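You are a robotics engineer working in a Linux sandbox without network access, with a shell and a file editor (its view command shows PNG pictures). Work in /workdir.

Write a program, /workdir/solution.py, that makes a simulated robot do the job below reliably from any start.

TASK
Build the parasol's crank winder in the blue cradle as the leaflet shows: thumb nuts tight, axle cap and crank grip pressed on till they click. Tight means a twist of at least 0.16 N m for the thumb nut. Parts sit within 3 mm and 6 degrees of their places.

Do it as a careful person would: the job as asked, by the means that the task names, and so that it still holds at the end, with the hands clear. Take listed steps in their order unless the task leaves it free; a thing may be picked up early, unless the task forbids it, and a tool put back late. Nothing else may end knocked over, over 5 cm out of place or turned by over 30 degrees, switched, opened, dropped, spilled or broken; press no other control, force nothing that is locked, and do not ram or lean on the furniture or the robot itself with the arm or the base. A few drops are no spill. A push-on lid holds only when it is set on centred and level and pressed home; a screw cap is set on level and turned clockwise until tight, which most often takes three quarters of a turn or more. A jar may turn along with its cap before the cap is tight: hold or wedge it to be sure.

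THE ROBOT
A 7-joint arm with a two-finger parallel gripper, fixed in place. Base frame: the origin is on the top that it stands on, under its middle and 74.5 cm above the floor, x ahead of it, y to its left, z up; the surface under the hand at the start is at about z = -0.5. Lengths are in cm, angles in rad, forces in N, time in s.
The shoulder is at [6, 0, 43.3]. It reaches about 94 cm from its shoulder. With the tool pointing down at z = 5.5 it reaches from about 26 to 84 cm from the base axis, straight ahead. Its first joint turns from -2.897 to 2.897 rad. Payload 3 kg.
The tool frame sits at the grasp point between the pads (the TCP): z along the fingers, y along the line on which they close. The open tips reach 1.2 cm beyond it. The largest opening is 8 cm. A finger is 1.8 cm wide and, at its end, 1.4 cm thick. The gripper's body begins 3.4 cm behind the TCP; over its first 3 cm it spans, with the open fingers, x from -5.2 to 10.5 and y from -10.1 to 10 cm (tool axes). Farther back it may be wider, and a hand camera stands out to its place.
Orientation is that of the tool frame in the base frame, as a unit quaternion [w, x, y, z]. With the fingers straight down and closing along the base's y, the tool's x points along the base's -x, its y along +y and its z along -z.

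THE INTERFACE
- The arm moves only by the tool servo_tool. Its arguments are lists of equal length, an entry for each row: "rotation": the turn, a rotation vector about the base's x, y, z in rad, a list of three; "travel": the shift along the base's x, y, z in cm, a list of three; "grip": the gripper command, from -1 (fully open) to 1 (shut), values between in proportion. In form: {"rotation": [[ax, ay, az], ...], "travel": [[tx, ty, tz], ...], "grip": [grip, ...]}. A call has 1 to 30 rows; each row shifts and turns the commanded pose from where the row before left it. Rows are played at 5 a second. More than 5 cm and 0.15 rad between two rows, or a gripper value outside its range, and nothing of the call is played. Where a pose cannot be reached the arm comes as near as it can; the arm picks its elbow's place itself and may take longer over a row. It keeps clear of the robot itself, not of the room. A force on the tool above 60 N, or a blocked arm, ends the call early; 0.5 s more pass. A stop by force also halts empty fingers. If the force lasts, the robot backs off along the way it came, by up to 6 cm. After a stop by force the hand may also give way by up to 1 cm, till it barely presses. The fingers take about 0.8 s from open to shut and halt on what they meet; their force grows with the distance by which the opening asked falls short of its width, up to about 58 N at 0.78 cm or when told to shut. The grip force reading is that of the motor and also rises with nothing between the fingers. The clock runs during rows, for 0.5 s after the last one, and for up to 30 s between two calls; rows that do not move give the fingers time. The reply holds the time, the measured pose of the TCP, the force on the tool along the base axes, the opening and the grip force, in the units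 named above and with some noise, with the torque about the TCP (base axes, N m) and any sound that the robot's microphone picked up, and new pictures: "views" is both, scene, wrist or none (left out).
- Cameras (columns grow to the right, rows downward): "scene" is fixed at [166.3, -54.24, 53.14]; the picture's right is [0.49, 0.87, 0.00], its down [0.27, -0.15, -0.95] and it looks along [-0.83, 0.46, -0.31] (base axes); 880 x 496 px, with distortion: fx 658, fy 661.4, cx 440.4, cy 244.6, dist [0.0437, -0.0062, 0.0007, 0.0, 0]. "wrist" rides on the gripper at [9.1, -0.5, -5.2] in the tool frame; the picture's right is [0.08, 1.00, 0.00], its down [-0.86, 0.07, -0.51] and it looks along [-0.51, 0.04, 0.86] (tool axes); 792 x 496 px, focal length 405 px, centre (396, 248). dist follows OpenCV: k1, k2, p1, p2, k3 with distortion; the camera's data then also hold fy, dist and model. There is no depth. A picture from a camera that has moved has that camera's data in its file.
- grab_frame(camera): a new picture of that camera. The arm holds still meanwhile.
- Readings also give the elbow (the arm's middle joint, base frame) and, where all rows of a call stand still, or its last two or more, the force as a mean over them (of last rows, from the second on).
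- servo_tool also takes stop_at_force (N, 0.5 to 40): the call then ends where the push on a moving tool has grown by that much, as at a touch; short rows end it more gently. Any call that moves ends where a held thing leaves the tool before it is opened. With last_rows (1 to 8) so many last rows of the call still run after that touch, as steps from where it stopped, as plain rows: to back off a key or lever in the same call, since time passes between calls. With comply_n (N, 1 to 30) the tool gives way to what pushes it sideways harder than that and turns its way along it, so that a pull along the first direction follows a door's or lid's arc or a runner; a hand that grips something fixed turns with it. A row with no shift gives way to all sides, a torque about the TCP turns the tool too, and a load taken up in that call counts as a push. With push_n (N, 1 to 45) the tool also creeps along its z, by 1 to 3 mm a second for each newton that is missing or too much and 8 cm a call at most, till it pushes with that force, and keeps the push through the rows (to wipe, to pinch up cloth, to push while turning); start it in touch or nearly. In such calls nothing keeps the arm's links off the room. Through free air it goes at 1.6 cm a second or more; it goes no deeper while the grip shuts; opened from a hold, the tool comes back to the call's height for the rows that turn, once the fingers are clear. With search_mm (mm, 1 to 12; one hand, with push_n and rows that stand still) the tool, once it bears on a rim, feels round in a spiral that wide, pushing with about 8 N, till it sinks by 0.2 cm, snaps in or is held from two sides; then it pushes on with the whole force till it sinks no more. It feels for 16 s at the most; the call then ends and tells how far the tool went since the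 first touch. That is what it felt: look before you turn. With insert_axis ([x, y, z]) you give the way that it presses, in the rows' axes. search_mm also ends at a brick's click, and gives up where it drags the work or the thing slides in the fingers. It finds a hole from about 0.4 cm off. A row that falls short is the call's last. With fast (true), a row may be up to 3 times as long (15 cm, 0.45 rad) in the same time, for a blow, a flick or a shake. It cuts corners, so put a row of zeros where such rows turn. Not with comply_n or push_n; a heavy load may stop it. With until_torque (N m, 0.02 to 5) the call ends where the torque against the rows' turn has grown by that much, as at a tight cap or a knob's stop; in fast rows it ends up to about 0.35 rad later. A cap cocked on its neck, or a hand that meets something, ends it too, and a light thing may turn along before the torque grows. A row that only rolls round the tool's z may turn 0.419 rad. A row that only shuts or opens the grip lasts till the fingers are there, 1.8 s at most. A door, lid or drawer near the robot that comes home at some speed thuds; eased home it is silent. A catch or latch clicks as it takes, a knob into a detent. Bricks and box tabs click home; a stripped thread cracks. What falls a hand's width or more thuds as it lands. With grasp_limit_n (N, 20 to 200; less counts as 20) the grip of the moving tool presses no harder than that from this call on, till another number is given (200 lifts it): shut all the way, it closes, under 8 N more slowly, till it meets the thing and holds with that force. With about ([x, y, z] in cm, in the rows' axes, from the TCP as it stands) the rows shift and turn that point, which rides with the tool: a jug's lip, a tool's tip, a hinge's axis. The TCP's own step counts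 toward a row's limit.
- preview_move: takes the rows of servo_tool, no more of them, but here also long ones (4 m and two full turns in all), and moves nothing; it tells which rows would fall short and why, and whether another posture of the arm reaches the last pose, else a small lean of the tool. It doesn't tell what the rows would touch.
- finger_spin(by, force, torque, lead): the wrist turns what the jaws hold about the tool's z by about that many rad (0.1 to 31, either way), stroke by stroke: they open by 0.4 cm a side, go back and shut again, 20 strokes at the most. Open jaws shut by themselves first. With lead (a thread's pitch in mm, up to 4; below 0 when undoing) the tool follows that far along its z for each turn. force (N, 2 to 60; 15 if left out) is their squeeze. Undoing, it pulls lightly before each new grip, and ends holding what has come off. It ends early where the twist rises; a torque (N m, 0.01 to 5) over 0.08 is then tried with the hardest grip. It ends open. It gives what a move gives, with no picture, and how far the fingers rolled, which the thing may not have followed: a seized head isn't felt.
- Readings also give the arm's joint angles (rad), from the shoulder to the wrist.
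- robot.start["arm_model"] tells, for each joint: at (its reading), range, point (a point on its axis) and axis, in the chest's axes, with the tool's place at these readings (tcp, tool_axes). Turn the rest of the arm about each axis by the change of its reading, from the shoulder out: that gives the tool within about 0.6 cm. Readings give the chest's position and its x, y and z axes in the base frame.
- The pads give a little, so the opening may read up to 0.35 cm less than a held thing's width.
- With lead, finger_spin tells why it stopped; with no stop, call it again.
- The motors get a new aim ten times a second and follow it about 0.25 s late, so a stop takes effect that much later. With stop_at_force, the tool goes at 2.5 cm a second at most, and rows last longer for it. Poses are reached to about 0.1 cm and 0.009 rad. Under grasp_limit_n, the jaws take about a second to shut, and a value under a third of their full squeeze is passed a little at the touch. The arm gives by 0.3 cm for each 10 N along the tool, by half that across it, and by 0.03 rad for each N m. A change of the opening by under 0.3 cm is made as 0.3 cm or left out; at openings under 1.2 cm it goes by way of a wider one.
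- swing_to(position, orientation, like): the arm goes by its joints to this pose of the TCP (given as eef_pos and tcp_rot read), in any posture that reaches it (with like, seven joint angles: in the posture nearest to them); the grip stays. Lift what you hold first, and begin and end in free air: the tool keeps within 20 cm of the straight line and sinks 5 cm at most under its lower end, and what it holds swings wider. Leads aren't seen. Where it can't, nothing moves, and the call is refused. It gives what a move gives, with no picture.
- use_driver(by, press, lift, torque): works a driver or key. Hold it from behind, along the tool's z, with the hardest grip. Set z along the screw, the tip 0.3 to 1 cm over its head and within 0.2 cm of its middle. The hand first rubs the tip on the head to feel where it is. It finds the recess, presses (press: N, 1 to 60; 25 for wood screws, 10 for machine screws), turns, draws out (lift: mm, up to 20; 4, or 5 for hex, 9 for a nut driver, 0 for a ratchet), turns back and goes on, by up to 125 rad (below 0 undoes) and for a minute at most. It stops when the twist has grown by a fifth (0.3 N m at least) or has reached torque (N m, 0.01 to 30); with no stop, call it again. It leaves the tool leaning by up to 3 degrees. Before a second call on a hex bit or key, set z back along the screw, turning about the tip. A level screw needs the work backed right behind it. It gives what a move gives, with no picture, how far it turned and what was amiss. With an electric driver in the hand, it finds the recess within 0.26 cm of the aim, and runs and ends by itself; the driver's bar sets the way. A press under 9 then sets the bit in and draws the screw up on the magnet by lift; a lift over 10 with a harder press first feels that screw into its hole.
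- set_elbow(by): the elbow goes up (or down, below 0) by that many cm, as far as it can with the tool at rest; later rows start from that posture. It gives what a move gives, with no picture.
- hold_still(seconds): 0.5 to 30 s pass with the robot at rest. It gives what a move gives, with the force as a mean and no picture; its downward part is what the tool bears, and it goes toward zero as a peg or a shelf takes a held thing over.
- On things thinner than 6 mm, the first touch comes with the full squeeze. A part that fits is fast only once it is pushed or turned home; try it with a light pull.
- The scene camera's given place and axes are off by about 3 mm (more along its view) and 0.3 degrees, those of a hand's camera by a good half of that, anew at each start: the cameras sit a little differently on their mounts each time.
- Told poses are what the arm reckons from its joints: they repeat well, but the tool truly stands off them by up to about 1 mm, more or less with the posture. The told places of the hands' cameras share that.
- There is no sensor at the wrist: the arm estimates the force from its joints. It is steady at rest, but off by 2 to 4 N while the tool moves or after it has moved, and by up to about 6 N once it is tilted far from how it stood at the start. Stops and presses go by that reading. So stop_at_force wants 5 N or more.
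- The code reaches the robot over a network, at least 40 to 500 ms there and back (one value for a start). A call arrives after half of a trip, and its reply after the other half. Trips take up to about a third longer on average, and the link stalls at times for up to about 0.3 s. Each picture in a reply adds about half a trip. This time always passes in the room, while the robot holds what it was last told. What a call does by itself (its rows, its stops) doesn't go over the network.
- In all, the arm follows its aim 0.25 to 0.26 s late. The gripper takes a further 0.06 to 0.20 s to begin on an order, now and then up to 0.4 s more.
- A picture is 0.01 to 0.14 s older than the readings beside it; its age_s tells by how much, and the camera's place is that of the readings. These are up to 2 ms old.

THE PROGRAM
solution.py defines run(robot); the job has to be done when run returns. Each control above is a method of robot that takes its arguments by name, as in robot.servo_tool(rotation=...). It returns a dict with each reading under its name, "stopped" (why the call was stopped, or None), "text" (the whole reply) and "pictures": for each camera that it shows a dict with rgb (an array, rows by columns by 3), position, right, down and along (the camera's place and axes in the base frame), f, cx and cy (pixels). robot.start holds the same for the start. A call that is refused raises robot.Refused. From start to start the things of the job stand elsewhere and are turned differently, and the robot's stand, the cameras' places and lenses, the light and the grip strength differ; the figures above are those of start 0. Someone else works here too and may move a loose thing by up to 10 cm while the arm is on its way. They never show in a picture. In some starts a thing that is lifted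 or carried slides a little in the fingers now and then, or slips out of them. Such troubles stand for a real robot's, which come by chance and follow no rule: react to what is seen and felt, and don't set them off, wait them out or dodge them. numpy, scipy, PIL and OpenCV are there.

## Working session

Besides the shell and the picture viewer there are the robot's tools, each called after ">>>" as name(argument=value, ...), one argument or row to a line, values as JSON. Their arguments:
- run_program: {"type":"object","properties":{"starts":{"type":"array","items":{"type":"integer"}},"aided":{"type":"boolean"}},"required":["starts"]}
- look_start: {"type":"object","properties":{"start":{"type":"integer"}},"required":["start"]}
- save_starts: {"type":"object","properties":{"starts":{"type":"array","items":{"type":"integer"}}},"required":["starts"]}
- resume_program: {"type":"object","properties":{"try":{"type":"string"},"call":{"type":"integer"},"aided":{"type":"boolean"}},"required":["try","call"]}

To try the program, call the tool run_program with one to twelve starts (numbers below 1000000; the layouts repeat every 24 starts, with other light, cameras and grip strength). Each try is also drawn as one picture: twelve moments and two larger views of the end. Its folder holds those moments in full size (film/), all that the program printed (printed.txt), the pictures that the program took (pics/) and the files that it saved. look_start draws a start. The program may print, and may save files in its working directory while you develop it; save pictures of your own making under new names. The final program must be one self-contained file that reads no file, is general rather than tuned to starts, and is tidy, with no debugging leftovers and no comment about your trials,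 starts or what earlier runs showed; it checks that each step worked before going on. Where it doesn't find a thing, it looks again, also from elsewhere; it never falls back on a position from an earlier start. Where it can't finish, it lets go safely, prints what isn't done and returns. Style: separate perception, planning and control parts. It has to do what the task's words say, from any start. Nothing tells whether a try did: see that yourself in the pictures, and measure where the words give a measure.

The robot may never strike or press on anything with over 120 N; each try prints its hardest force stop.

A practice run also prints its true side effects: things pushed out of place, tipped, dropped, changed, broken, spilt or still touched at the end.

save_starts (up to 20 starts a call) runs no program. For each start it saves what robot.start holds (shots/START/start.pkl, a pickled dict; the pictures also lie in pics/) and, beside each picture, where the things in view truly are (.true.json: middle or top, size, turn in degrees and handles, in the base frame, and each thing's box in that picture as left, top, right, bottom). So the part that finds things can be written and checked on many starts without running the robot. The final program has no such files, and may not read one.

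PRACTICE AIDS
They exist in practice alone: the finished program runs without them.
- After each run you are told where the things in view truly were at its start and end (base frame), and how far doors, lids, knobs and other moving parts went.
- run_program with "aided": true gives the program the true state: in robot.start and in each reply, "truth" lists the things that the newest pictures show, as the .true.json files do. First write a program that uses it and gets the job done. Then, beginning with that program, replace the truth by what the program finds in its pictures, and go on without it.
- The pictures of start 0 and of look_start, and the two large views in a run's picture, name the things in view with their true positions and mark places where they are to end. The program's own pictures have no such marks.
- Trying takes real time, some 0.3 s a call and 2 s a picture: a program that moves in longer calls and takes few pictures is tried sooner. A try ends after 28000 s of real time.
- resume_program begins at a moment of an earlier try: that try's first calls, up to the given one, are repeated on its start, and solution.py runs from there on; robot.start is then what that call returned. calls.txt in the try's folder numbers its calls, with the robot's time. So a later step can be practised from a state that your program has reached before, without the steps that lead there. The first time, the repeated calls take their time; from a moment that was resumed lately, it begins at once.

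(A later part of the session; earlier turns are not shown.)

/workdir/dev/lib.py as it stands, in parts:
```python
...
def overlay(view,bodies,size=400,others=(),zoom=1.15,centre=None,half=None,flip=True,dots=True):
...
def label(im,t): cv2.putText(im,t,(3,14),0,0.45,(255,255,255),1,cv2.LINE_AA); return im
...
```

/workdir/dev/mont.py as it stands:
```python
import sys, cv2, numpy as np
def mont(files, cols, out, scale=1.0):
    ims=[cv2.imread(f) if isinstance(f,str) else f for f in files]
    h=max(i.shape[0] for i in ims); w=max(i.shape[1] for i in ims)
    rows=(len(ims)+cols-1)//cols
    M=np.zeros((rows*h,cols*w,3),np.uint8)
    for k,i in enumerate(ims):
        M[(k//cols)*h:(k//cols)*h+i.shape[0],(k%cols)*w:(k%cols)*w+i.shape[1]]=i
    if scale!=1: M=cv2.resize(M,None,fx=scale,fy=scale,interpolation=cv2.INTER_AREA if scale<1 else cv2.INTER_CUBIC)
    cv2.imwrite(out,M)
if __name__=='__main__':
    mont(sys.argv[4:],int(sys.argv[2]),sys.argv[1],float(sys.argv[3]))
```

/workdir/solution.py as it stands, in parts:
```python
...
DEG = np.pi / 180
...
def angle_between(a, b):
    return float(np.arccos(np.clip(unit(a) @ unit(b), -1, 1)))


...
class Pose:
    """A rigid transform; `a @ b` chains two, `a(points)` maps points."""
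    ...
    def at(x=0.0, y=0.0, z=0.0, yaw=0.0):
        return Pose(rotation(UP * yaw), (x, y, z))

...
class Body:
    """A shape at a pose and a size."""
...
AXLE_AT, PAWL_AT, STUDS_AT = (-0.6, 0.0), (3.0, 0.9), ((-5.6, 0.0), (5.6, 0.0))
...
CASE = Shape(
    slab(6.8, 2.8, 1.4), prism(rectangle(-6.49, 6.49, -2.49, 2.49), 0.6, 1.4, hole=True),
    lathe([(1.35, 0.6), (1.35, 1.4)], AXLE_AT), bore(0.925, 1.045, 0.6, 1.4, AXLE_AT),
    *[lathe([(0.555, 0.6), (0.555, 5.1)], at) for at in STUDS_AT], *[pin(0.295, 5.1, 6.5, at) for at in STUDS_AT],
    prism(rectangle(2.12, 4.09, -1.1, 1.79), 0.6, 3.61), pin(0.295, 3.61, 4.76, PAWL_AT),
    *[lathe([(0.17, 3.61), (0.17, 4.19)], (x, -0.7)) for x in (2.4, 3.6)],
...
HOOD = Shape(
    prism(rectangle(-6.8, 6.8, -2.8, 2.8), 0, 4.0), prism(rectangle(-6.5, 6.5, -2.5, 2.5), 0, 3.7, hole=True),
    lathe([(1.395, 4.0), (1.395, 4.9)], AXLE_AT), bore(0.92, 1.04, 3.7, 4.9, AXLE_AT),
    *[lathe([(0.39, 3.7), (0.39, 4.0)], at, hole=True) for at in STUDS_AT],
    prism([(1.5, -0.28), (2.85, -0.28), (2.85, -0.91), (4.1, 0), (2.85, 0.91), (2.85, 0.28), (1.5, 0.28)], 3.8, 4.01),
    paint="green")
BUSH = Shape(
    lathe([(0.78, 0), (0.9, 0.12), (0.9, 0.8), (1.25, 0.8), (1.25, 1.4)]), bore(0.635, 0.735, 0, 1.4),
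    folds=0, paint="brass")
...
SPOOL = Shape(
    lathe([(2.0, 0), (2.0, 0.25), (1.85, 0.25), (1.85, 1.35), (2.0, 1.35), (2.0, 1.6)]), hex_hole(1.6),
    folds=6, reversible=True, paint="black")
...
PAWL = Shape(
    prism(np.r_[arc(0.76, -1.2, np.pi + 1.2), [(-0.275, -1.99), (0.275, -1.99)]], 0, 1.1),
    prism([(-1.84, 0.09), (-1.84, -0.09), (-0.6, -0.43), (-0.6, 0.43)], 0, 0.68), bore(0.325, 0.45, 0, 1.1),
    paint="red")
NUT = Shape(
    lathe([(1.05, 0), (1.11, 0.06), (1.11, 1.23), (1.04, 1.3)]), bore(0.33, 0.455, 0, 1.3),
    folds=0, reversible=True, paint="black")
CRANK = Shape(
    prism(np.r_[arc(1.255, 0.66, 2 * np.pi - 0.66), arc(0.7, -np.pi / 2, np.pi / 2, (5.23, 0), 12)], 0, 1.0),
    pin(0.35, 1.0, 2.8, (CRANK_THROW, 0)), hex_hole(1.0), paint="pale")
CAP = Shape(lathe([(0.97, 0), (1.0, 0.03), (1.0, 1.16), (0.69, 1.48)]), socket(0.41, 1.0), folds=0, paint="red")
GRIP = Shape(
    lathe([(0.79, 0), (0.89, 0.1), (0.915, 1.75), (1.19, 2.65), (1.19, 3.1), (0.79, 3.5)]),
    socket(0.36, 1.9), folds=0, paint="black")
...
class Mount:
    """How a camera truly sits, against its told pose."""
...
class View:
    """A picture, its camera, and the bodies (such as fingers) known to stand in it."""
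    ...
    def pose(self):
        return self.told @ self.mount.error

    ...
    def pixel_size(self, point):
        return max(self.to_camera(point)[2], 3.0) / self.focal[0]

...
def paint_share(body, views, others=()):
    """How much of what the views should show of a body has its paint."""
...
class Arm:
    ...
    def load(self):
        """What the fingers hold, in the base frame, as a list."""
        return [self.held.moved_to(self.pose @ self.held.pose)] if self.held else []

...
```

>>> run_program(
  starts=[9611,9612,9615,9617,9619,9622],
)

```text
start 9611: the program ran to its end; ended at 1112 s after 730 calls; force stops 0; side effects: none; picture: runs/071_start9611/film.png
truly, at the start (base frame, cm): green winder case middle [41.1, -8.3, 2.6], turned 158.0 degrees; brass bush middle [38.2, -39.0, 0.3], turned 71.0 degrees; hex axle middle [60.5, -38.3, 3.8], turned 42.0 degrees; cord spool middle [29.7, 4.8, 0.4], turned -48.0 degrees; ratchet wheel middle [32.3, -32.3, 0.2], turned -50.0 degrees; red pawl middle [55.2, -28.3, 0.1], turned 19.0 degrees; green hood middle [53.6, -57.4, 1.9], turned 75.0 degrees; brass bush middle [26.0, -13.9, 0.3], turned 43.0 degrees; crank arm middle [43.1, -44.0, 0.9], turned 55.0 degrees; thumb nut middle [67.8, -36.5, 0.2], turned -22.0 degrees; thumb nut middle [37.7, -19.4, 0.2], turned -145.0 degrees; red axle cap middle [64.7, -23.6, 0.3], turned 57.0 degrees; crank grip middle [40.2, -32.8, 0.6], turned -138.0 degrees; wooden axle block middle [60.5, -38.3, 0.8], turned -45.0 degrees
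truly, at the end (base frame, cm): green winder case middle [48.3, -30.1, 3.4], turned -48.0 degrees; brass bush middle [47.9, -29.7, 6.1], turned 23.0 degrees; green hood middle [48.3, -30.1, 4.0], turned -47.0 degrees; crank arm middle [49.4, -31.4, 8.0], turned -49.0 degrees; thumb nut middle [44.8, -26.2, 6.0], turned 162.0 degrees; thumb nut middle [51.8, -33.9, 6.0], turned 37.0 degrees; red axle cap middle [47.9, -29.7, 8.5], turned 8.0 degrees; crank grip middle [51.1, -33.4, 9.2], turned -89.0 degrees; wooden axle block middle [60.5, -38.3, 0.8], turned -45.0 degrees; leaflet middle [72.7, -10.8, 13.4], turned -47.0 degrees
first thumb nut: it is tight, at 0.30 N m
second thumb nut: it is tight, at 0.36 N m
axle cap: it has clicked
crank grip: it has clicked
The winder is built.

start 9612: the program ran to its end; ended at 1120 s after 689 calls; force stops 0; side effects: none; picture: runs/071_start9612/film.png
truly, at the start (base frame, cm): green winder case middle [79.9, -36.3, 2.6], turned 55.0 degrees; brass bush middle [38.3, -5.3, -0.2], turned 132.0 degrees; hex axle middle [62.9, -29.2, 3.9], turned 109.0 degrees; cord spool middle [49.1, -7.6, -0.1], turned 19.0 degrees; ratchet wheel middle [46.0, -37.1, -0.2], turned -81.0 degrees; red pawl middle [64.1, -19.2, -0.4], turned -59.0 degrees; green hood middle [29.2, 7.5, 1.7], turned 163.0 degrees; brass bush middle [62.4, -12.4, -0.2], turned 179.0 degrees; crank arm middle [66.1, -50.8, 0.6], turned 59.0 degrees; thumb nut middle [36.7, -10.1, -0.2], turned 3.0 degrees; thumb nut middle [28.5, -15.4, -0.2], turned -34.0 degrees; red axle cap middle [22.6, -24.8, -0.1], turned -108.0 degrees; crank grip middle [56.3, -11.8, 0.2], turned 58.0 degrees; wooden axle block middle [62.9, -29.2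, 0.5], turned -35.0 degrees; leaflet middle [66.5, 2.5, 11.8], turned -33.0 degrees
truly, at the end (base frame, cm): green winder case middle [49.8, -19.9, 3.4], turned -42.0 degrees; brass bush middle [49.3, -19.4, 6.6], turned 93.0 degrees; green hood middle [49.7, -19.8, 4.1], turned -42.0 degrees; crank arm middle [51.3, -21.1, 8.8], turned -41.0 degrees; thumb nut middle [45.3, -15.8, 6.4], turned 127.0 degrees; thumb nut middle [54.3, -23.9, 6.4], turned 90.0 degrees; red axle cap middle [49.3, -19.4, 9.3], turned -112.0 degrees; crank grip middle [53.6, -23.1, 10.2], turned -91.0 degrees; wooden axle block middle [62.9, -29.2, 0.5], turned -35.0 degrees; leaflet middle [66.5, 2.5, 11.8], turned -33.0 degrees
first thumb nut: it is tight, at 0.22 N m
second thumb nut: it is tight, at 0.28 N m
axle cap: it has clicked
crank grip: it has clicked
The winder is built.

start 9615: the program ran to its end; ended at 1154 s after 765 calls; force stops 0; side effects: none; picture: runs/071_start9615/film.png
truly, at the start (base frame, cm): green winder case middle [2.3, 34.3, 2.8], turned -152.0 degrees; brass bush middle [47.1, 8.5, 0.3], turned 3.0 degrees; hex axle middle [53.8, 20.7, 4.1], turned -72.0 degrees; cord spool middle [40.6, 0.4, 0.4], turned -151.0 degrees; ratchet wheel middle [58.4, 14.2, 0.2], turned -13.0 degrees; red pawl middle [28.8, -1.1, 0.1], turned 158.0 degrees; green hood middle [59.8, 35.1, 2.0], turned 10.0 degrees; brass bush middle [27.7, 9.9, 0.3], turned 26.0 degrees; crank arm middle [65.7, 9.7, 1.0], turned -15.0 degrees; thumb nut middle [72.1, 45.2, 0.2], turned -92.0 degrees; thumb nut middle [54.6, 9.8, 0.2], turned 105.0 degrees; red axle cap middle [23.1, 29.6, 0.3], turned 127.0 degrees; crank grip middle [43.3,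 32.3, 0.7], turned 108.0 degrees; wooden axle block middle [53.8, 20.7, 0.9], turned 5.0 degrees; leaflet middle [36.6, 47.0, 12.6], turned 12.0 degrees
truly, at the end (base frame, cm): green winder case middle [38.0, 18.3, 3.6], turned 7.0 degrees; brass bush middle [37.5, 18.2, 6.6], turned 6.0 degrees; green hood middle [38.0, 18.3, 4.3], turned 7.0 degrees; crank arm middle [39.9, 18.5, 8.6], turned 6.0 degrees; thumb nut middle [43.6, 19.0, 6.4], turned -141.0 degrees; thumb nut middle [32.5, 17.6, 6.4], turned 89.0 degrees; red axle cap middle [37.4, 18.2, 9.1], turned 145.0 degrees; crank grip middle [42.7, 18.8, 9.9], turned -30.0 degrees; wooden axle block middle [53.8, 20.7, 0.9], turned 5.0 degrees; leaflet middle [36.6, 47.0, 12.6], turned 12.0 degrees
first thumb nut: it is tight, at 0.37 N m
second thumb nut: it is tight, at 0.27 N m
axle cap: it has clicked
crank grip: it has clicked
The winder is built.

start 9617: the program ran to its end; ended at 1231 s after 756 calls; force stops 0; side effects: none; picture: runs/071_start9617/film.png
truly, at the start (base frame, cm): green winder case middle [53.1, 61.6, 3.0], turned 174.0 degrees; brass bush middle [25.5, 3.4, 0.6], turned 47.0 degrees; hex axle middle [33.5, 19.9, 4.2], turned 108.0 degrees; cord spool middle [23.0, 33.8, 0.7], turned 134.0 degrees; ratchet wheel middle [42.2, 35.2, 0.5], turned -12.0 degrees; red pawl middle [41.7, 40.0, 0.4], turned 84.0 degrees; green hood middle [43.9, -6.6, 2.2], turned 65.0 degrees; brass bush middle [13.5, 32.5, 0.6], turned -37.0 degrees; crank arm middle [20.2, 15.0, 1.2], turned -31.0 degrees; thumb nut middle [41.8, 45.5, 0.5], turned -142.0 degrees; thumb nut middle [38.0, 29.6, 0.5], turned -53.0 degrees; red axle cap middle [24.3, 40.3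, 0.6], turned 108.0 degrees; crank grip middle [21.0, 52.1, 1.0], turned -145.0 degrees; leaflet middle [56.2, 23.9, 13.8], turned -105.0 degrees; wooden axle block middle [33.5, 19.9, 1.1], turned -80.0 degrees
truly, at the end (base frame, cm): green winder case middle [31.4, 34.6, 3.8], turned -105.0 degrees; brass bush middle [31.5, 35.2, 6.5], turned -15.0 degrees; green hood middle [31.3, 34.6, 4.3], turned -105.0 degrees; crank arm middle [30.9, 32.9, 8.5], turned -106.0 degrees; thumb nut middle [30.0, 29.5, 6.4], turned -3.0 degrees; thumb nut middle [32.8, 39.7, 6.4], turned 61.0 degrees; red axle cap middle [31.6, 35.2, 9.0], turned 99.0 degrees; crank grip middle [30.1, 30.4, 9.7], turned 18.0 degrees; wooden axle block middle [33.5, 19.9, 1.1], turned -80.0 degrees; leaflet middle [56.2, 23.9, 13.8], turned -105.0 degrees
first thumb nut: it is tight, at 0.34 N m
second thumb nut: it slipped out of the fingers
second thumb nut: it is tight, at 0.27 N m
axle cap: it has clicked
crank grip: it has clicked
The winder is built.

start 9619: the program ran to its end; ended at 1236 s after 763 calls; force stops 0; side effects: none; picture: runs/071_start9619/film.png
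truly, at the start (base frame, cm): green winder case middle [56.5, -6.0, 2.4], turned -33.0 degrees; brass bush middle [30.5, 2.8, 0.0], turned -44.0 degrees; hex axle middle [67.2, -23.7, 3.6], turned 139.0 degrees; cord spool middle [53.2, 4.3, 0.1], turned -61.0 degrees; ratchet wheel middle [64.0, -43.1, 0.0], turned -173.0 degrees; red pawl middle [48.0, -28.8, -0.1], turned -162.0 degrees; green hood middle [45.2, 11.5, 1.6], turned 137.0 degrees; brass bush middle [38.6, 5.1, 0.0], turned 46.0 degrees; crank arm middle [59.4, -32.2, 0.7], turned -69.0 degrees; thumb nut middle [34.1, -17.7, 0.0], turned 144.0 degrees; thumb nut middle [32.7, -2.7, 0.0], turned 3.0 degrees; red axle cap middle [30.2, 14.1, 0.1], turned -22.0 degrees; crank grip middle [28.5, -6.5, 0.4], turned 22.0 degrees; leaflet middle [72.5, 6.2, 13.0], turned -42.0 degrees; wooden axle block middle [67.2, -23.7, 0.6], turned -53.0 degrees
truly, at the end (base frame, cm): green winder case middle [48.4, -11.0, 3.2], turned -44.0 degrees; brass bush middle [48.0, -10.7, 5.9], turned -71.0 degrees; green hood middle [48.4, -11.0, 3.7], turned -45.0 degrees; crank arm middle [49.7, -12.4, 7.8], turned -45.0 degrees; thumb nut middle [52.1, -14.7, 5.8], turned 57.0 degrees; thumb nut middle [44.6, -7.3, 5.8], turned -95.0 degrees; red axle cap middle [48.1, -10.7, 8.3], turned -55.0 degrees; crank grip middle [51.6, -14.3, 9.0], turned -113.0 degrees; wooden axle block middle [67.2, -23.7, 0.6], turned -53.0 degrees; leaflet middle [72.5, 6.2, 13.0], turned -42.0 degrees
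axle: it has slid too far in the fingers
axle: it does not sit in its place
hood: it slipped out of the fingers
first thumb nut: it is tight, at 0.31 N m
second thumb nut: it is tight, at 0.32 N m
axle cap: it has clicked
crank grip: it has clicked
The winder is built.

start 9622: the program ran to its end; ended at 1014 s after 690 calls; force stops 0; side effects: none; picture: runs/071_start9622/film.png
truly, at the start (base frame, cm): green winder case middle [71.6, -48.4, 2.3], turned -133.0 degrees; brass bush middle [43.3, -23.0, -0.1], turned -130.0 degrees; hex axle middle [73.0, -23.1, 3.6], turned -9.0 degrees; cord spool middle [53.8, 1.9, 0.0], turned 88.0 degrees; ratchet wheel middle [38.1, 1.4, -0.2], turned 123.0 degrees; red pawl middle [40.4, -32.4, -0.3], turned -49.0 degrees; green hood middle [48.0, -7.2, 1.6], turned -144.0 degrees; brass bush middle [22.3, -15.8, -0.1], turned 84.0 degrees; crank arm middle [44.2, -40.7, 0.5], turned -5.0 degrees; thumb nut middle [29.0, 9.4, -0.2], turned -70.0 degrees; thumb nut middle [35.1, -17.7, -0.2], turned 124.0 degrees; red axle cap middle [50.1, -26.8, -0.1], turned 63.0 degrees; crank grip middle [51.9, -33.9, 0.2], turned 59.0 degrees; wooden axle block middle [73.0, -23.1, 0.4], turned 10.0 degrees
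truly, at the end (base frame, cm): green winder case middle [54.8, -18.6, 3.1], turned -37.0 degrees; green hood middle [54.8, -18.6, 3.7], turned -37.0 degrees; brass bush middle [54.3, -18.3, 6.0], turned 45.0 degrees; crank arm middle [56.2, -19.7, 8.0], turned -38.0 degrees; thumb nut middle [50.5, -15.3, 5.8], turned -115.0 degrees; thumb nut middle [59.2, -21.8, 5.8], turned -143.0 degrees; red axle cap middle [54.3, -18.2, 8.5], turned 30.0 degrees; crank grip middle [58.3, -21.4, 9.2], turned -121.0 degrees; leaflet middle [71.2, 7.0, 13.3], turned -36.0 degrees; wooden axle block middle [73.0, -23.1, 0.4], turned 10.0 degrees
first thumb nut: it is tight, at 0.30 N m
second thumb nut: it is tight, at 0.27 N m
axle cap: it has clicked
crank grip: it has clicked
The winder is built.
```

```bash
cd /workdir && cmp solution.py dev/final_v4.py
```

```text
(no output)
```

>>> run_program(
  starts=[9601,9604,9607,9608,9610,9613],
)

```text
start 9601: the program ran to its end; ended at 1210 s after 710 calls; force stops 0; side effects: none; picture: runs/072_start9601/film.png
truly, at the start (base frame, cm): green winder case middle [19.6, -17.0, 3.3], turned -82.0 degrees; brass bush middle [32.5, 6.8, 0.6], turned 174.0 degrees; hex axle middle [35.7, -7.1, 4.7], turned -90.0 degrees; cord spool middle [44.0, 30.2, 0.7], turned 13.0 degrees; ratchet wheel middle [32.4, 23.7, 0.5], turned -94.0 degrees; red pawl middle [61.7, 30.6, 0.4], turned -164.0 degrees; green hood middle [62.4, 17.9, 2.4], turned 93.0 degrees; brass bush middle [29.4, 3.5, 0.6], turned 28.0 degrees; crank arm middle [28.4, 27.8, 1.3], turned 43.0 degrees; thumb nut middle [70.3, 20.7, 0.5], turned -152.0 degrees; thumb nut middle [57.4, 31.8, 0.5], turned -83.0 degrees; red axle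 cap middle [35.0, 17.2, 0.6], turned -51.0 degrees; crank grip middle [81.1, 1.3, 1.0], turned 153.0 degrees
truly, at the end (base frame, cm): green winder case middle [47.7, 13.8, 4.2], turned -150.0 degrees; brass bush middle [48.3, 14.1, 7.4], turned 100.0 degrees; green hood middle [47.7, 13.8, 4.8], turned -151.0 degrees; crank arm middle [45.9, 12.8, 9.5], turned -151.0 degrees; thumb nut middle [52.9, 16.7, 7.2], turned -106.0 degrees; thumb nut middle [42.5, 10.8, 7.2], turned 49.0 degrees; red axle cap middle [48.3, 14.1, 10.1], turned 155.0 degrees; crank grip middle [43.3, 11.3, 10.9], turned -69.0 degrees; wooden axle block middle [35.7, -7.1, 1.2], turned -179.0 degrees; leaflet middle [57.4, -16.6, 12.7], turned -149.0 degrees
first thumb nut: it is tight, at 0.36 N m
second thumb nut: it is tight, at 0.22 N m
axle cap: it has clicked
crank grip: it has clicked
The winder is built.

start 9604: the program ran to its end; ended at 1269 s after 669 calls; force stops 0; side effects: none; picture: runs/072_start9604/film.png
truly, at the start (base frame, cm): green winder case middle [62.9, 9.4, 2.6], turned 66.0 degrees; brass bush middle [33.3, 33.8, -0.2], turned -86.0 degrees; hex axle middle [61.0, 37.6, 3.9], turned -25.0 degrees; cord spool middle [41.7, 38.3, -0.1], turned -42.0 degrees; ratchet wheel middle [11.3, 26.2, -0.2], turned 138.0 degrees; red pawl middle [53.3, 7.0, -0.3], turned -176.0 degrees; green hood middle [34.6, 5.3, 1.7], turned -69.0 degrees; brass bush middle [52.6, 38.4, -0.2], turned 64.0 degrees; crank arm middle [44.2, 30.2, 0.6], turned -178.0 degrees; thumb nut middle [61.5, 27.9, -0.2], turned -79.0 degrees; thumb nut middle [18.9, 29.2, -0.2], turned 55.0 degrees; red axle cap middle [65.2, -3.0, -0.1], turned 83.0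 degrees; crank grip middle [73.4, 36.8, 0.3], turned -48.0 degrees; wooden axle block middle [61.0, 37.6, 0.5], turned 3.0 degrees; leaflet middle [46.9, 53.1, 11.4], turned -1.0 degrees
truly, at the end (base frame, cm): green winder case middle [47.3, 22.4, 3.4], turned 2.0 degrees; green hood middle [47.3, 22.4, 4.1], turned 2.0 degrees; brass bush middle [46.7, 22.4, 6.6], turned 61.0 degrees; crank arm middle [49.3, 22.5, 8.7], turned 2.0 degrees; thumb nut middle [53.2, 22.6, 6.4], turned -10.0 degrees; thumb nut middle [41.3, 22.2, 6.4], turned 173.0 degrees; red axle cap middle [46.6, 22.4, 9.3], turned 83.0 degrees; crank grip middle [52.3, 22.6, 10.1], turned -17.0 degrees; wooden axle block middle [61.0, 37.6, 0.5], turned 3.0 degrees; leaflet middle [46.9, 53.1, 11.4], turned -1.0 degrees
first thumb nut: it is tight, at 0.35 N m
second thumb nut: it is tight, at 0.28 N m
axle cap: it has clicked
crank grip: it has clicked
The winder is built.

start 9607: the program ran to its end; ended at 1337 s after 810 calls; force stops 0; side effects: none; picture: runs/072_start9607/film.png
truly, at the start (base frame, cm): green winder case middle [37.1, 4.9, 3.4], turned 147.0 degrees; brass bush middle [11.1, 32.0, 0.6], turned -11.0 degrees; hex axle middle [34.8, 54.9, 4.7], turned 173.0 degrees; cord spool middle [36.5, 17.8, 0.8], turned -12.0 degrees; ratchet wheel middle [22.3, 17.3, 0.6], turned -53.0 degrees; red pawl middle [36.3, 63.5, 0.5], turned -100.0 degrees; green hood middle [24.0, 76.6, 2.5], turned 171.0 degrees; brass bush middle [14.6, 37.9, 0.6], turned 131.0 degrees; crank arm middle [62.2, 47.2, 1.4], turned -61.0 degrees; thumb nut middle [51.1, 55.2, 0.6], turned -76.0 degrees; thumb nut middle [20.0, 42.5, 0.6], turned 67.0 degrees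; red axle cap middle [20.0, 25.8, 0.7], turned 166.0 degrees; crank grip middle [42.5, 47.7, 1.1], turned -134.0 degrees; leaflet middle [5.5, 50.4, 13.5], turned 61.0 degrees; wooden axle block middle [34.8, 54.9, 1.3], turned 75.0 degrees
truly, at the end (base frame, cm): green winder case middle [30.4, 35.7, 4.2], turned 55.0 degrees; green hood middle [30.5, 35.6, 4.9], turned 55.0 degrees; brass bush middle [30.1, 35.1, 7.3], turned 179.0 degrees; crank arm middle [31.6, 37.4, 9.5], turned 56.0 degrees; thumb nut middle [27.0, 30.8, 7.2], turned -156.0 degrees; thumb nut middle [33.7, 40.6, 7.2], turned 130.0 degrees; red axle cap middle [30.1, 35.2, 10.0], turned -112.0 degrees; crank grip middle [33.3, 39.9, 10.8], turned -27.0 degrees; leaflet middle [5.5, 50.4, 13.5], turned 61.0 degrees; wooden axle block middle [34.8, 54.9, 1.3], turned 75.0 degrees
first thumb nut: it is tight, at 0.47 N m
second thumb nut: it slipped out of the fingers
second thumb nut: it is tight, at 0.63 N m
axle cap: it has clicked
crank grip: it has clicked
The winder is built.

start 9608: the program ran to its end; ended at 1152 s after 732 calls; force stops 0; side effects: none; picture: runs/072_start9608/film.png
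truly, at the start (base frame, cm): green winder case middle [69.0, 29.8, 3.0], turned 134.0 degrees; brass bush middle [58.0, 57.6, 0.4], turned 64.0 degrees; hex axle middle [43.0, 10.6, 4.2], turned 3.0 degrees; cord spool middle [40.6, 37.0, 0.5], turned -60.0 degrees; ratchet wheel middle [57.8, 46.5, 0.4], turned -36.0 degrees; red pawl middle [22.5, 4.2, 0.3], turned -126.0 degrees; green hood middle [48.3, -4.1, 2.2], turned -35.0 degrees; brass bush middle [74.6, 41.2, 0.4], turned 26.0 degrees; crank arm middle [57.8, 14.0, 1.1], turned -62.0 degrees; thumb nut middle [32.5, 18.7, 0.4], turned -125.0 degrees; thumb nut middle [40.8, 18.7, 0.4], turned -103.0 degrees; red axle cap middle [76.8, 44.7, 0.5], turned 138.0 degrees; crank grip middle [68.6, 51.2, 0.8], turned 150.0 degrees; wooden axle block middle [43.0, 10.6, 1.0], turned -139.0 degrees; leaflet middle [77.6, 10.7, 13.1], turned -134.0 degrees
truly, at the end (base frame, cm): green winder case middle [50.3, 26.7, 3.8], turned -135.0 degrees; green hood middle [50.4, 26.7, 4.4], turned -135.0 degrees; brass bush middle [50.9, 27.2, 6.7], turned -96.0 degrees; crank arm middle [49.1, 25.4, 8.8], turned -135.0 degrees; thumb nut middle [46.4, 22.7, 6.6], turned 0.0 degrees; thumb nut middle [54.3, 30.6, 6.6], turned -46.0 degrees; red axle cap middle [50.9, 27.2, 9.3], turned 146.0 degrees; crank grip middle [47.1, 23.4, 10.0], turned -39.0 degrees; wooden axle block middle [43.0, 10.6, 1.0], turned -139.0 degrees; leaflet middle [77.6, 10.7, 13.1], turned -134.0 degrees
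first thumb nut: it is tight, at 0.55 N m
second thumb nut: it is tight, at 0.50 N m
axle cap: it has clicked
crank grip: it has clicked
The winder is built.

start 9610: the program ran to its end; ended at 1087 s after 661 calls; force stops 0; side effects: none; picture: runs/072_start9610/film.png
truly, at the start (base frame, cm): green winder case middle [82.1, 36.5, 2.8], turned 85.0 degrees; brass bush middle [44.6, 29.0, 0.3], turned 178.0 degrees; hex axle middle [69.6, 37.7, 4.0], turned 89.0 degrees; cord spool middle [55.6, 40.4, 0.4], turned -146.0 degrees; ratchet wheel middle [71.3, 17.0, 0.2], turned -63.0 degrees; red pawl middle [61.5, 16.0, 0.1], turned -177.0 degrees; green hood middle [28.2, 37.2, 2.0], turned 66.0 degrees; brass bush middle [44.6, 36.1, 0.3], turned -119.0 degrees; crank arm middle [76.8, 19.8, 1.0], turned -57.0 degrees; thumb nut middle [70.8, 24.5, 0.2], turned -147.0 degrees; thumb nut middle [62.4, 35.0, 0.2], turned -94.0 degrees; red axle cap middle [71.3, 11.8, 0.3], turned 48.0 degrees; crank grip middle [25.9, 24.7, 0.7], turned 153.0 degrees; wooden axle block middle [69.6, 37.7, 0.9], turned -5.0 degrees
truly, at the end (base frame, cm): green winder case middle [56.8, 24.6, 3.6], turned 4.0 degrees; green hood middle [56.9, 24.5, 4.2], turned 4.0 degrees; brass bush middle [56.3, 24.5, 6.5], turned -115.0 degrees; crank arm middle [58.7, 24.7, 8.5], turned 3.0 degrees; thumb nut middle [51.2, 24.2, 6.3], turned 134.0 degrees; thumb nut middle [62.3, 25.0, 6.3], turned -97.0 degrees; red axle cap middle [56.3, 24.5, 9.0], turned 60.0 degrees; crank grip middle [61.5, 24.8, 9.8], turned -82.0 degrees; wooden axle block middle [69.6, 37.7, 0.9], turned -5.0 degrees
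first thumb nut: it is tight, at 0.23 N m
second thumb nut: it is tight, at 0.31 N m
axle cap: it has clicked
crank grip: it has clicked
The winder is built.

start 9613: the program ran to its end; ended at 1034 s after 683 calls; force stops 0; side effects: none; picture: runs/072_start9613/film.png
truly, at the start (base frame, cm): green winder case middle [77.2, 22.0, 3.3], turned 103.0 degrees; brass bush middle [42.4, 36.8, 0.6], turned 34.0 degrees; hex axle middle [58.3, 31.6, 4.7], turned -154.0 degrees; cord spool middle [11.3, 37.6, 0.7], turned -26.0 degrees; ratchet wheel middle [35.6, 8.2, 0.5], turned -167.0 degrees; red pawl middle [44.0, 3.2, 0.4], turned 4.0 degrees; green hood middle [22.6, 28.7, 2.5], turned 104.0 degrees; brass bush middle [54.6, 15.2, 0.6], turned -48.0 degrees; crank arm middle [48.4, 13.5, 0.5], turned 51.0 degrees; thumb nut middle [30.3, 17.1, 0.5], turned 179.0 degrees; thumb nut middle [45.2, 32.3, 0.5], turned 8.0 degrees; red axle cap middle [19.4, 10.8, 0.6], turned 46.0 degrees; crank grip middle [71.4, 42.2, 1.0], turned 138.0 degrees; leaflet middle [37.6, 51.4, 13.7], turned 7.0 degrees; wooden axle block middle [58.3, 31.6, 1.2], turned 47.0 degrees
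truly, at the end (base frame, cm): green winder case middle [43.7, 22.0, 4.2], turned 7.0 degrees; brass bush middle [43.0, 21.9, 7.4], turned 38.0 degrees; green hood middle [43.6, 22.0, 4.8], turned 6.0 degrees; crank arm middle [45.6, 22.2, 9.5], turned 8.0 degrees; thumb nut middle [37.7, 21.3, 7.2], turned -50.0 degrees; thumb nut middle [49.6, 22.8, 7.2], turned 147.0 degrees; red axle cap middle [43.0, 21.9, 10.1], turned 2.0 degrees; crank grip middle [48.6, 22.6, 10.9], turned -53.0 degrees; wooden axle block middle [58.3, 31.6, 1.2], turned 47.0 degrees; leaflet middle [37.6, 51.4, 13.7], turned 7.0 degrees
first thumb nut: it is tight, at 0.48 N m
second thumb nut: it is tight, at 0.35 N m
crank arm: it is not where it was seen
axle cap: it has clicked
crank grip: it has clicked
The winder is built.
```

```bash
cd /workdir && cmp solution.py dev/final_v4.py && echo same; cat > dev/v61.py <<'E'
exec(open('/workdir/dev/lib.py').read())
import glob
LAY=pickle.load(open('dev/layouts.pkl','rb'))
# case, hood, bush, crank, nut(-x), nut(+x), cap, grip  (x y z yaw)
D={9611:"48.3 -30.1 3.4 -48;48.3 -30.1 4.0 -47;47.9 -29.7 6.1 0;49.4 -31.4 8.0 -49;44.8 -26.2 6.0 0;51.8 -33.9 6.0 0;47.9 -29.7 8.5 0;51.1 -33.4 9.2 0",
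9612:"49.8 -19.9 3.4 -42;49.7 -19.8 4.1 -42;49.3 -19.4 6.6 0;51.3 -21.1 8.8 -41;45.3 -15.8 6.4 0;54.3 -23.9 6.4 0;49.3 -19.4 9.3 0;53.6 -23.1 10.2 0",
9615:"38.0 18.3 3.6 7;38.0 18.3 4.3 7;37.5 18.2 6.6 0;39.9 18.5 8.6 6;32.5 17.6 6.4 0;43.6 19.0 6.4 0;37.4 18.2 9.1 0;42.7 18.8 9.9 0",
9617:"31.4 34.6 3.8 -105;31.3 34.6 4.3 -105;31.5 35.2 6.5 0;30.9 32.9 8.5 -106;32.8 39.7 6.4 0;30.0 29.5 6.4 0;31.6 35.2 9.0 0;30.1 30.4 9.7 0",
9619:"48.4 -11.0 3.2 -44;48.4 -11.0 3.7 -45;48.0 -10.7 5.9 0;49.7 -12.4 7.8 -45;44.6 -7.3 5.8 0;52.1 -14.7 5.8 0;48.1 -10.7 8.3 0;51.6 -14.3 9.0 0",
9622:"54.8 -18.6 3.1 -37;54.8 -18.6 3.7 -37;54.3 -18.3 6.0 0;56.2 -19.7 8.0 -38;50.5 -15.3 5.8 0;59.2 -21.8 5.8 0;54.3 -18.2 8.5 0;58.3 -21.4 9.2 0",
9601:"47.7 13.8 4.2 -150;47.7 13.8 4.8 -151;48.3 14.1 7.4 0;45.9 12.8 9.5 -151;52.9 16.7 7.2 0;42.5 10.8 7.2 0;48.3 14.1 10.1 0;43.3 11.3 10.9 0",
9604:"47.3 22.4 3.4 2;47.3 22.4 4.1 2;46.7 22.4 6.6 0;49.3 22.5 8.7 2;41.3 22.2 6.4 0;53.2 22.6 6.4 0;46.6 22.4 9.3 0;52.3 22.6 10.1 0",
9607:"30.4 35.7 4.2 55;30.5 35.6 4.9 55;30.1 35.1 7.3 0;31.6 37.4 9.5 56;27.0 30.8 7.2 0;33.7 40.6 7.2 0;30.1 35.2 10.0 0;33.3 39.9 10.8 0",
9608:"50.3 26.7 3.8 -135;50.4 26.7 4.4 -135;50.9 27.2 6.7 0;49.1 25.4 8.8 -135;54.3 30.6 6.6 0;46.4 22.7 6.6 0;50.9 27.2 9.3 0;47.1 23.4 10.0 0",
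9610:"56.8 24.6 3.6 4;56.9 24.5 4.2 4;56.3 24.5 6.5 0;58.7 24.7 8.5 3;51.2 24.2 6.3 0;62.3 25.0 6.3 0;56.3 24.5 9.0 0;61.5 24.8 9.8 0",
9613:"43.7 22.0 4.2 7;43.6 22.0 4.8 6;43.0 21.9 7.4 0;45.6 22.2 9.5 8;37.7 21.3 7.2 0;49.6 22.8 7.2 0;43.0 21.9 10.1 0;48.6 22.6 10.9 0"}
nom=[(HOOD,0,1.4),(BUSH,-.6,5.5),(CRANK,-.6,6.9),(NUT,-5.6,5.4),(NUT,5.6,5.4),(CAP,-.6,7.9),(GRIP,4.6,7.9)]
ims=[]
for st,s in D.items():
    A=np.array([r.split() for r in s.split(';')],float); sc=[t for t in LAY[st%24] if 'case' in t['name']][0]['size'][0]/13.6
    case=Body(CASE,Pose.at(*A[0,:3],A[0,3]*DEG)@Pose(t=-sc*CASE.middle),sc)
    print(st,'mm off:',[round(10*float(np.linalg.norm(case(sh.middle+(x,0,z))-a[:3])),1) for (sh,x,z),a in zip(nom,A[1:])],'deg',A[1,3]-A[0,3],A[3,3]-A[0,3])
    pawl=Body(PAWL,case.pose@Pose(t=sc*np.array([*PAWL_AT,3.61])),sc); best=None
    for f in sorted(glob.glob(f'runs/07[12]_start{st}/pics/*_wrist.json'),key=lambda f:int(f.split('/')[-1].split('_')[0])):
        p=json.load(open(f))
        if np.linalg.norm(pawl.middle-p['position'])>20 or angle_between(pawl.middle-p['position'],p['along'])>0.5: continue
        p['rgb']=cv2.imread(f[:-4]+'png')[...,::-1]; v=View(p,Mount())
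        if paint_share(pawl,[v])>0.6 and paint_share(Body(SPOOL,case.pose@Pose(t=sc*np.array([-.6,0,2])),sc),[v])>0.1: best=v
    ims.append(label(overlay(best,[pawl],size=320,centre=case((1,0,4)),half=5.5/best.pixel_size(pawl.middle),dots=False),str(st)) if best else np.zeros((320,320,3),np.uint8))
cv2.imwrite('view/inner.png',np.vstack([np.hstack(ims[i:i+4]) for i in (0,4,8)]))
ends=[cv2.resize(cv2.imread(glob.glob(f'runs/07[12]_start{st}/film.png')[0])[410:590,960:1280],(400,225),interpolation=cv2.INTER_CUBIC) for st in D]
cv2.imwrite('view/ends.png',np.vstack([np.hstack([label(e,str(s)) for e,s in zip(ends[i:i+4],list(D)[i:i+4])]) for i in (0,4,8)]))
E
python3 dev/v61.py
```

```text
same
9611 mm off: [0.4, 0.5, 1.3, 0.5, 0.6, 1.1, 1.9] deg 1.0 -1.0
9612 mm off: [1.5, 0.7, 1.3, 0.6, 0.6, 1.0, 2.0] deg 0.0 1.0
9615 mm off: [1.0, 1.1, 1.8, 0.6, 0.5, 1.1, 1.8] deg 0.0 -1.0
9617 mm off: [1.2, 1.2, 1.6, 0.7, 0.7, 1.1, 2.4] deg 0.0 -1.0
9619 mm off: [0.6, 1.2, 3.3, 0.5, 1.1, 1.4, 3.8] deg -1.0 -1.0
9622 mm off: [0.2, 0.7, 1.0, 0.5, 0.9, 1.8, 1.7] deg 0.0 -1.0
9601 mm off: [0.4, 0.6, 2.3, 1.1, 0.1, 1.2, 2.1] deg -1.0 -1.0
9604 mm off: [0.6, 0.7, 1.8, 0.4, 0.7, 1.7, 1.6] deg 0.0 0.0
9607 mm off: [1.5, 1.1, 2.5, 0.3, 1.3, 0.9, 3.0] deg 0.0 1.0
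9608 mm off: [1.0, 2.0, 0.9, 0.7, 0.7, 2.2, 2.1] deg 0.0 0.0
9610 mm off: [1.4, 1.1, 2.1, 1.0, 0.9, 1.2, 2.4] deg 0.0 -1.0
9613 mm off: [1.1, 0.7, 1.3, 0.5, 1.0, 1.3, 1.7] deg -1.0 1.0
```

View /workdir/view/inner.png

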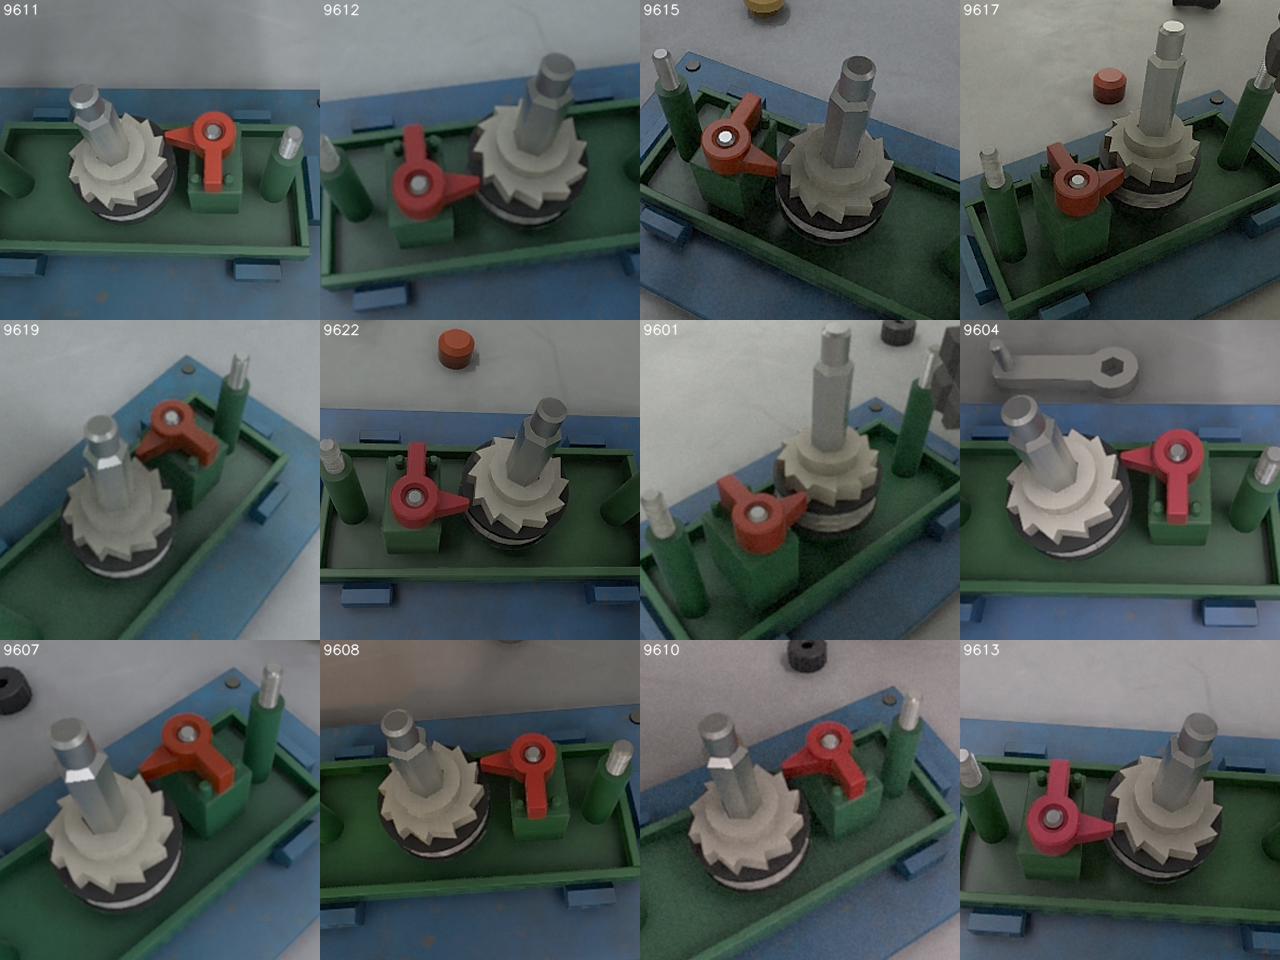

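View /workdir/view/ends.png

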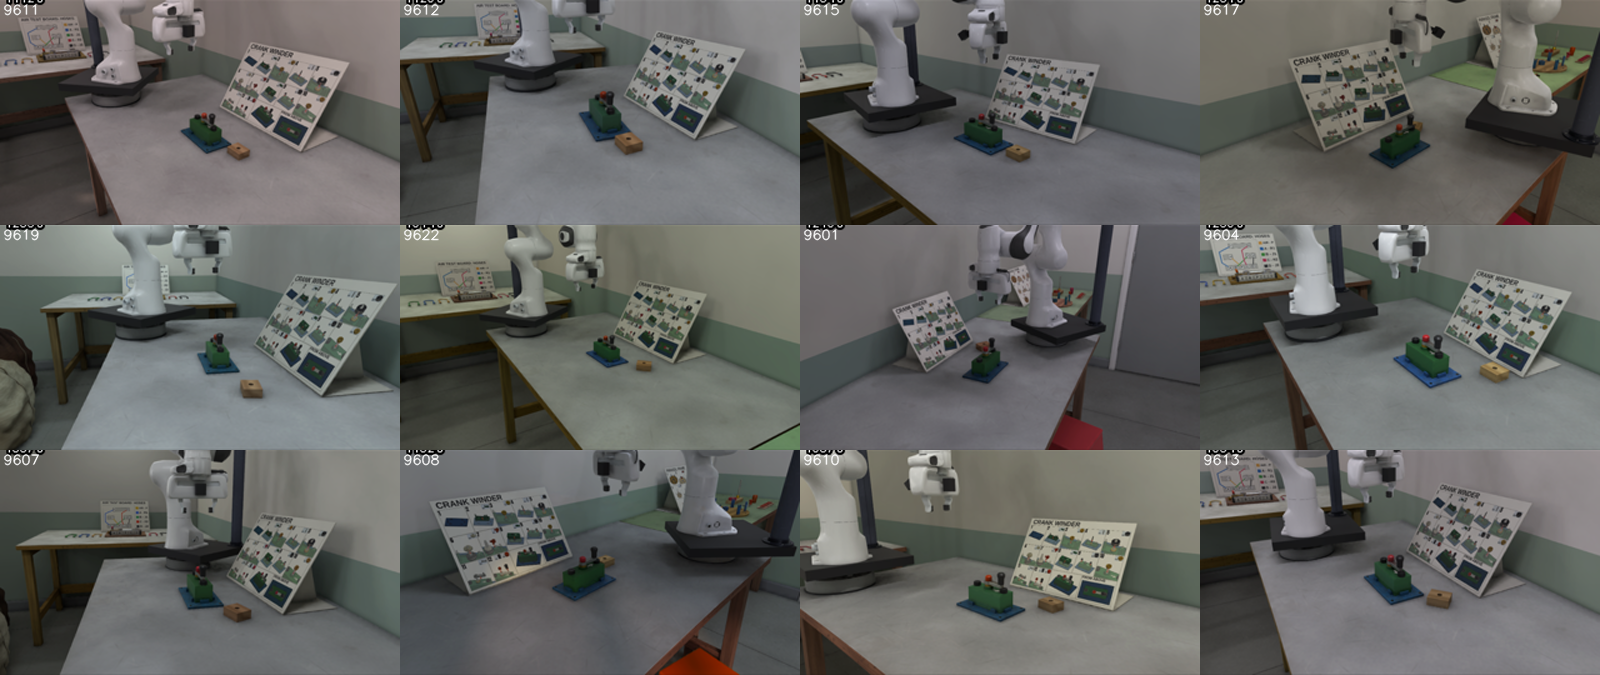

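```bash
cd /workdir && grep -n -A32 "^def calibrate" src/d_find.py; grep -n -A8 "^def leeway" src/*.py; grep -n -A22 "^class Fit" src/c_fit.py; grep -n -A16 "^class View" src/*.py | cut -d- -f3-; grep -n -A14 "^def find_cradle" src/d_find.py; cat runs/071_start9619/pics/000_wrist.json | head -c 700
```

```text
105:def calibrate(cradle, views):
106-    """Refines the wrist camera's seat and the cradle together, from views all round it."""
107-    cradle = Fit(cradle, views, leeway(height=0.5, size=0.05), mount=views[0].mount).body
108-    shift = seat_camera(views, sideways=False)
109-    return Fit(cradle.moved_to(cradle.pose.shifted(-UP * shift[2])), views, leeway(height=0.5, size=0.05),
110-               mount=views[0].mount, tolerances=(1, 0.6, 0.6)).body
111-
112-
113-def find_leaflet(views, cradle):
114-    """The leaflet, which stands facing one long side of the cradle; None if it isn't seen."""
115-    guesses = [Body(LEAFLET, cradle.pose @ Pose.at(yaw=side + yaw) @ Pose.at(x, y), size)
116-               for side in (0, np.pi) for yaw in np.arange(-18, 19, 4) * DEG
117-               for x in (-9, -3, 3, 9) for y in (16, 22) for size in (0.95, 1.02, 1.09, 1.16)]
118-    guesses = [body for _, body in sweep(guesses, views, 4, keep=8, slack=5)]
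119-    fit = best_fit(guesses, views, leeway(shift=3, size=0.1), tolerances=(8, 6, 4, 3, 2, 1.5, 1))
120-    return fit.body if fit.support > 0.35 else None
121-
122-
123-def refine_leaflet(leaflet, views):
124-    return Fit(leaflet, views, leeway(height=1, size=0.05), tolerances=(5, 3, 2, 1)).body
125-
126-
127-class Scene:
128-    """What is known of the table: the fixed things, the loose parts, and those already built in."""
129-
130-    def __init__(self):
131-        self.cradle = self.leaflet = None
132-        self.loose, self.built = [], []
133-        self.mirages = []  # bodies that are known not to be there
134-
135-    @property
136-    def table(self):
137-        return self.cradle.pose.t[2] if self.cradle else TABLE_GUESS
src/c_fit.py:200:def leeway(shift=1.0, height=0.03, tilt=0.0, turn=0.3, size=0.0):
src/c_fit.py-201-    """How far a fit may expect a body to be off: shifts, turns and size, as standard deviations."""
src/c_fit.py-202-    return np.maximum([shift, shift, height, tilt, tilt, turn, size], 1e-5)
src/c_fit.py-203-
src/c_fit.py-204-
src/c_fit.py-205-class Fit:
src/c_fit.py-206-    """A body's pose refined until its edges lie on those of the pictures.
src/c_fit.py-207-
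src/c_fit.py-208-    With `mount`, the error of that camera's seat is refined along with it; the views must then be
205:class Fit:
206-    """A body's pose refined until its edges lie on those of the pictures.
207-
208-    With `mount`, the error of that camera's seat is refined along with it; the views must then be
209-    from well-spread tool poses, each of which may be a little off by itself.
210-    """
211-
212-    PIXEL_NOISE = 1.5
213-    MOUNT_LEEWAY = np.repeat([0.05, 0.15 * DEG], 3)
214-    POSTURE_LEEWAY = 0.0012  # for each cm between the tool and the body
215-
216-    def __init__(self, body, views, freedom, others=(), mount=None, axes=None, tolerances=(3, 2, 1.2, 0.8, 0.6, 0.6)):
217-        self.body, self.views, self.others, self.mount = body, views, others, mount
218-        self.axes = np.eye(3) if axes is None else axes
219-        spread = np.array(freedom, float)
220-        if mount:
221-            distances = [np.linalg.norm(view.tool.t - body.middle) for view in views]
222-            spread = np.r_[spread, self.MOUNT_LEEWAY, self.POSTURE_LEEWAY * np.repeat(distances, 3)]
223-        self.moved = np.zeros(len(spread))
224-        for tolerance in tolerances:
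225-            rows, offsets, weights = self._measure(tolerance)
226-            self.count = len(weights)
227-            self.support = float(weights.mean()) if self.count else 0.0
src/c_fit.py:17:class View:
    """A picture, its camera, and the bodies (such as fingers) known to stand in it."""

    DIRECTIONS = 12

    def __init__(self, picture, mount, tool=None, blockers=()):
        self.rgb = np.ascontiguousarray(picture["rgb"], np.uint8)
        axes = np.column_stack([picture[name] for name in ("right", "down", "along")])
        self.told = Pose(Rotation.from_matrix(axes).as_matrix(), picture["position"])
        self.focal = np.array([picture["f"], picture.get("fy", picture["f"])], float)
        self.centre = np.array([picture["cx"], picture["cy"]], float) - 0.5
        self.distortion = np.array(picture.get("dist", (0, 0)), float)[:2]
        self.size = np.array(self.rgb.shape[1::-1])
        self.mount, self.tool, self.blockers = mount, tool, list(blockers)

    @property
    def pose(self):
91:def find_cradle(views, table):
92-    """The cradle, which also gives the table's height and the size of all parts; None if it isn't seen."""
93-    size = CRADLE.high - CRADLE.low
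94-    guesses = [Body(CRADLE, pose, length / size[0] - 0.01)
95-               for view in views for rise in (-0.6, 0, 0.6)
96-               for pose, length, width in blue_patches(view, table + rise + PLATE_TOP)
97-               if abs(length / size[0] - 1) < 0.2 and abs(width / size[1] - length / size[0]) < 0.12]
98-    if not guesses:
99-        return None
100-    guesses = [body for _, body in sweep(guesses, views, 0.6, keep=5)]
101-    fit = best_fit(guesses, views, leeway(height=1.0, size=0.05), tolerances=(4, 3, 2, 1.5, 1, 0.8))
102-    return fit.body if fit.support > 0.3 else None
103-
104-
105-def calibrate(cradle, views):
{"position": [47.33, -5.01, 30.67], "right": [-0.0582, 0.9982, -0.0135], "down": [0.8419, 0.0564, 0.5368], "along": [0.5366, 0.0198, -0.8436], "f": 343.3, "cx": 396.0, "cy": 248.0, "age_s": 0.085}
```

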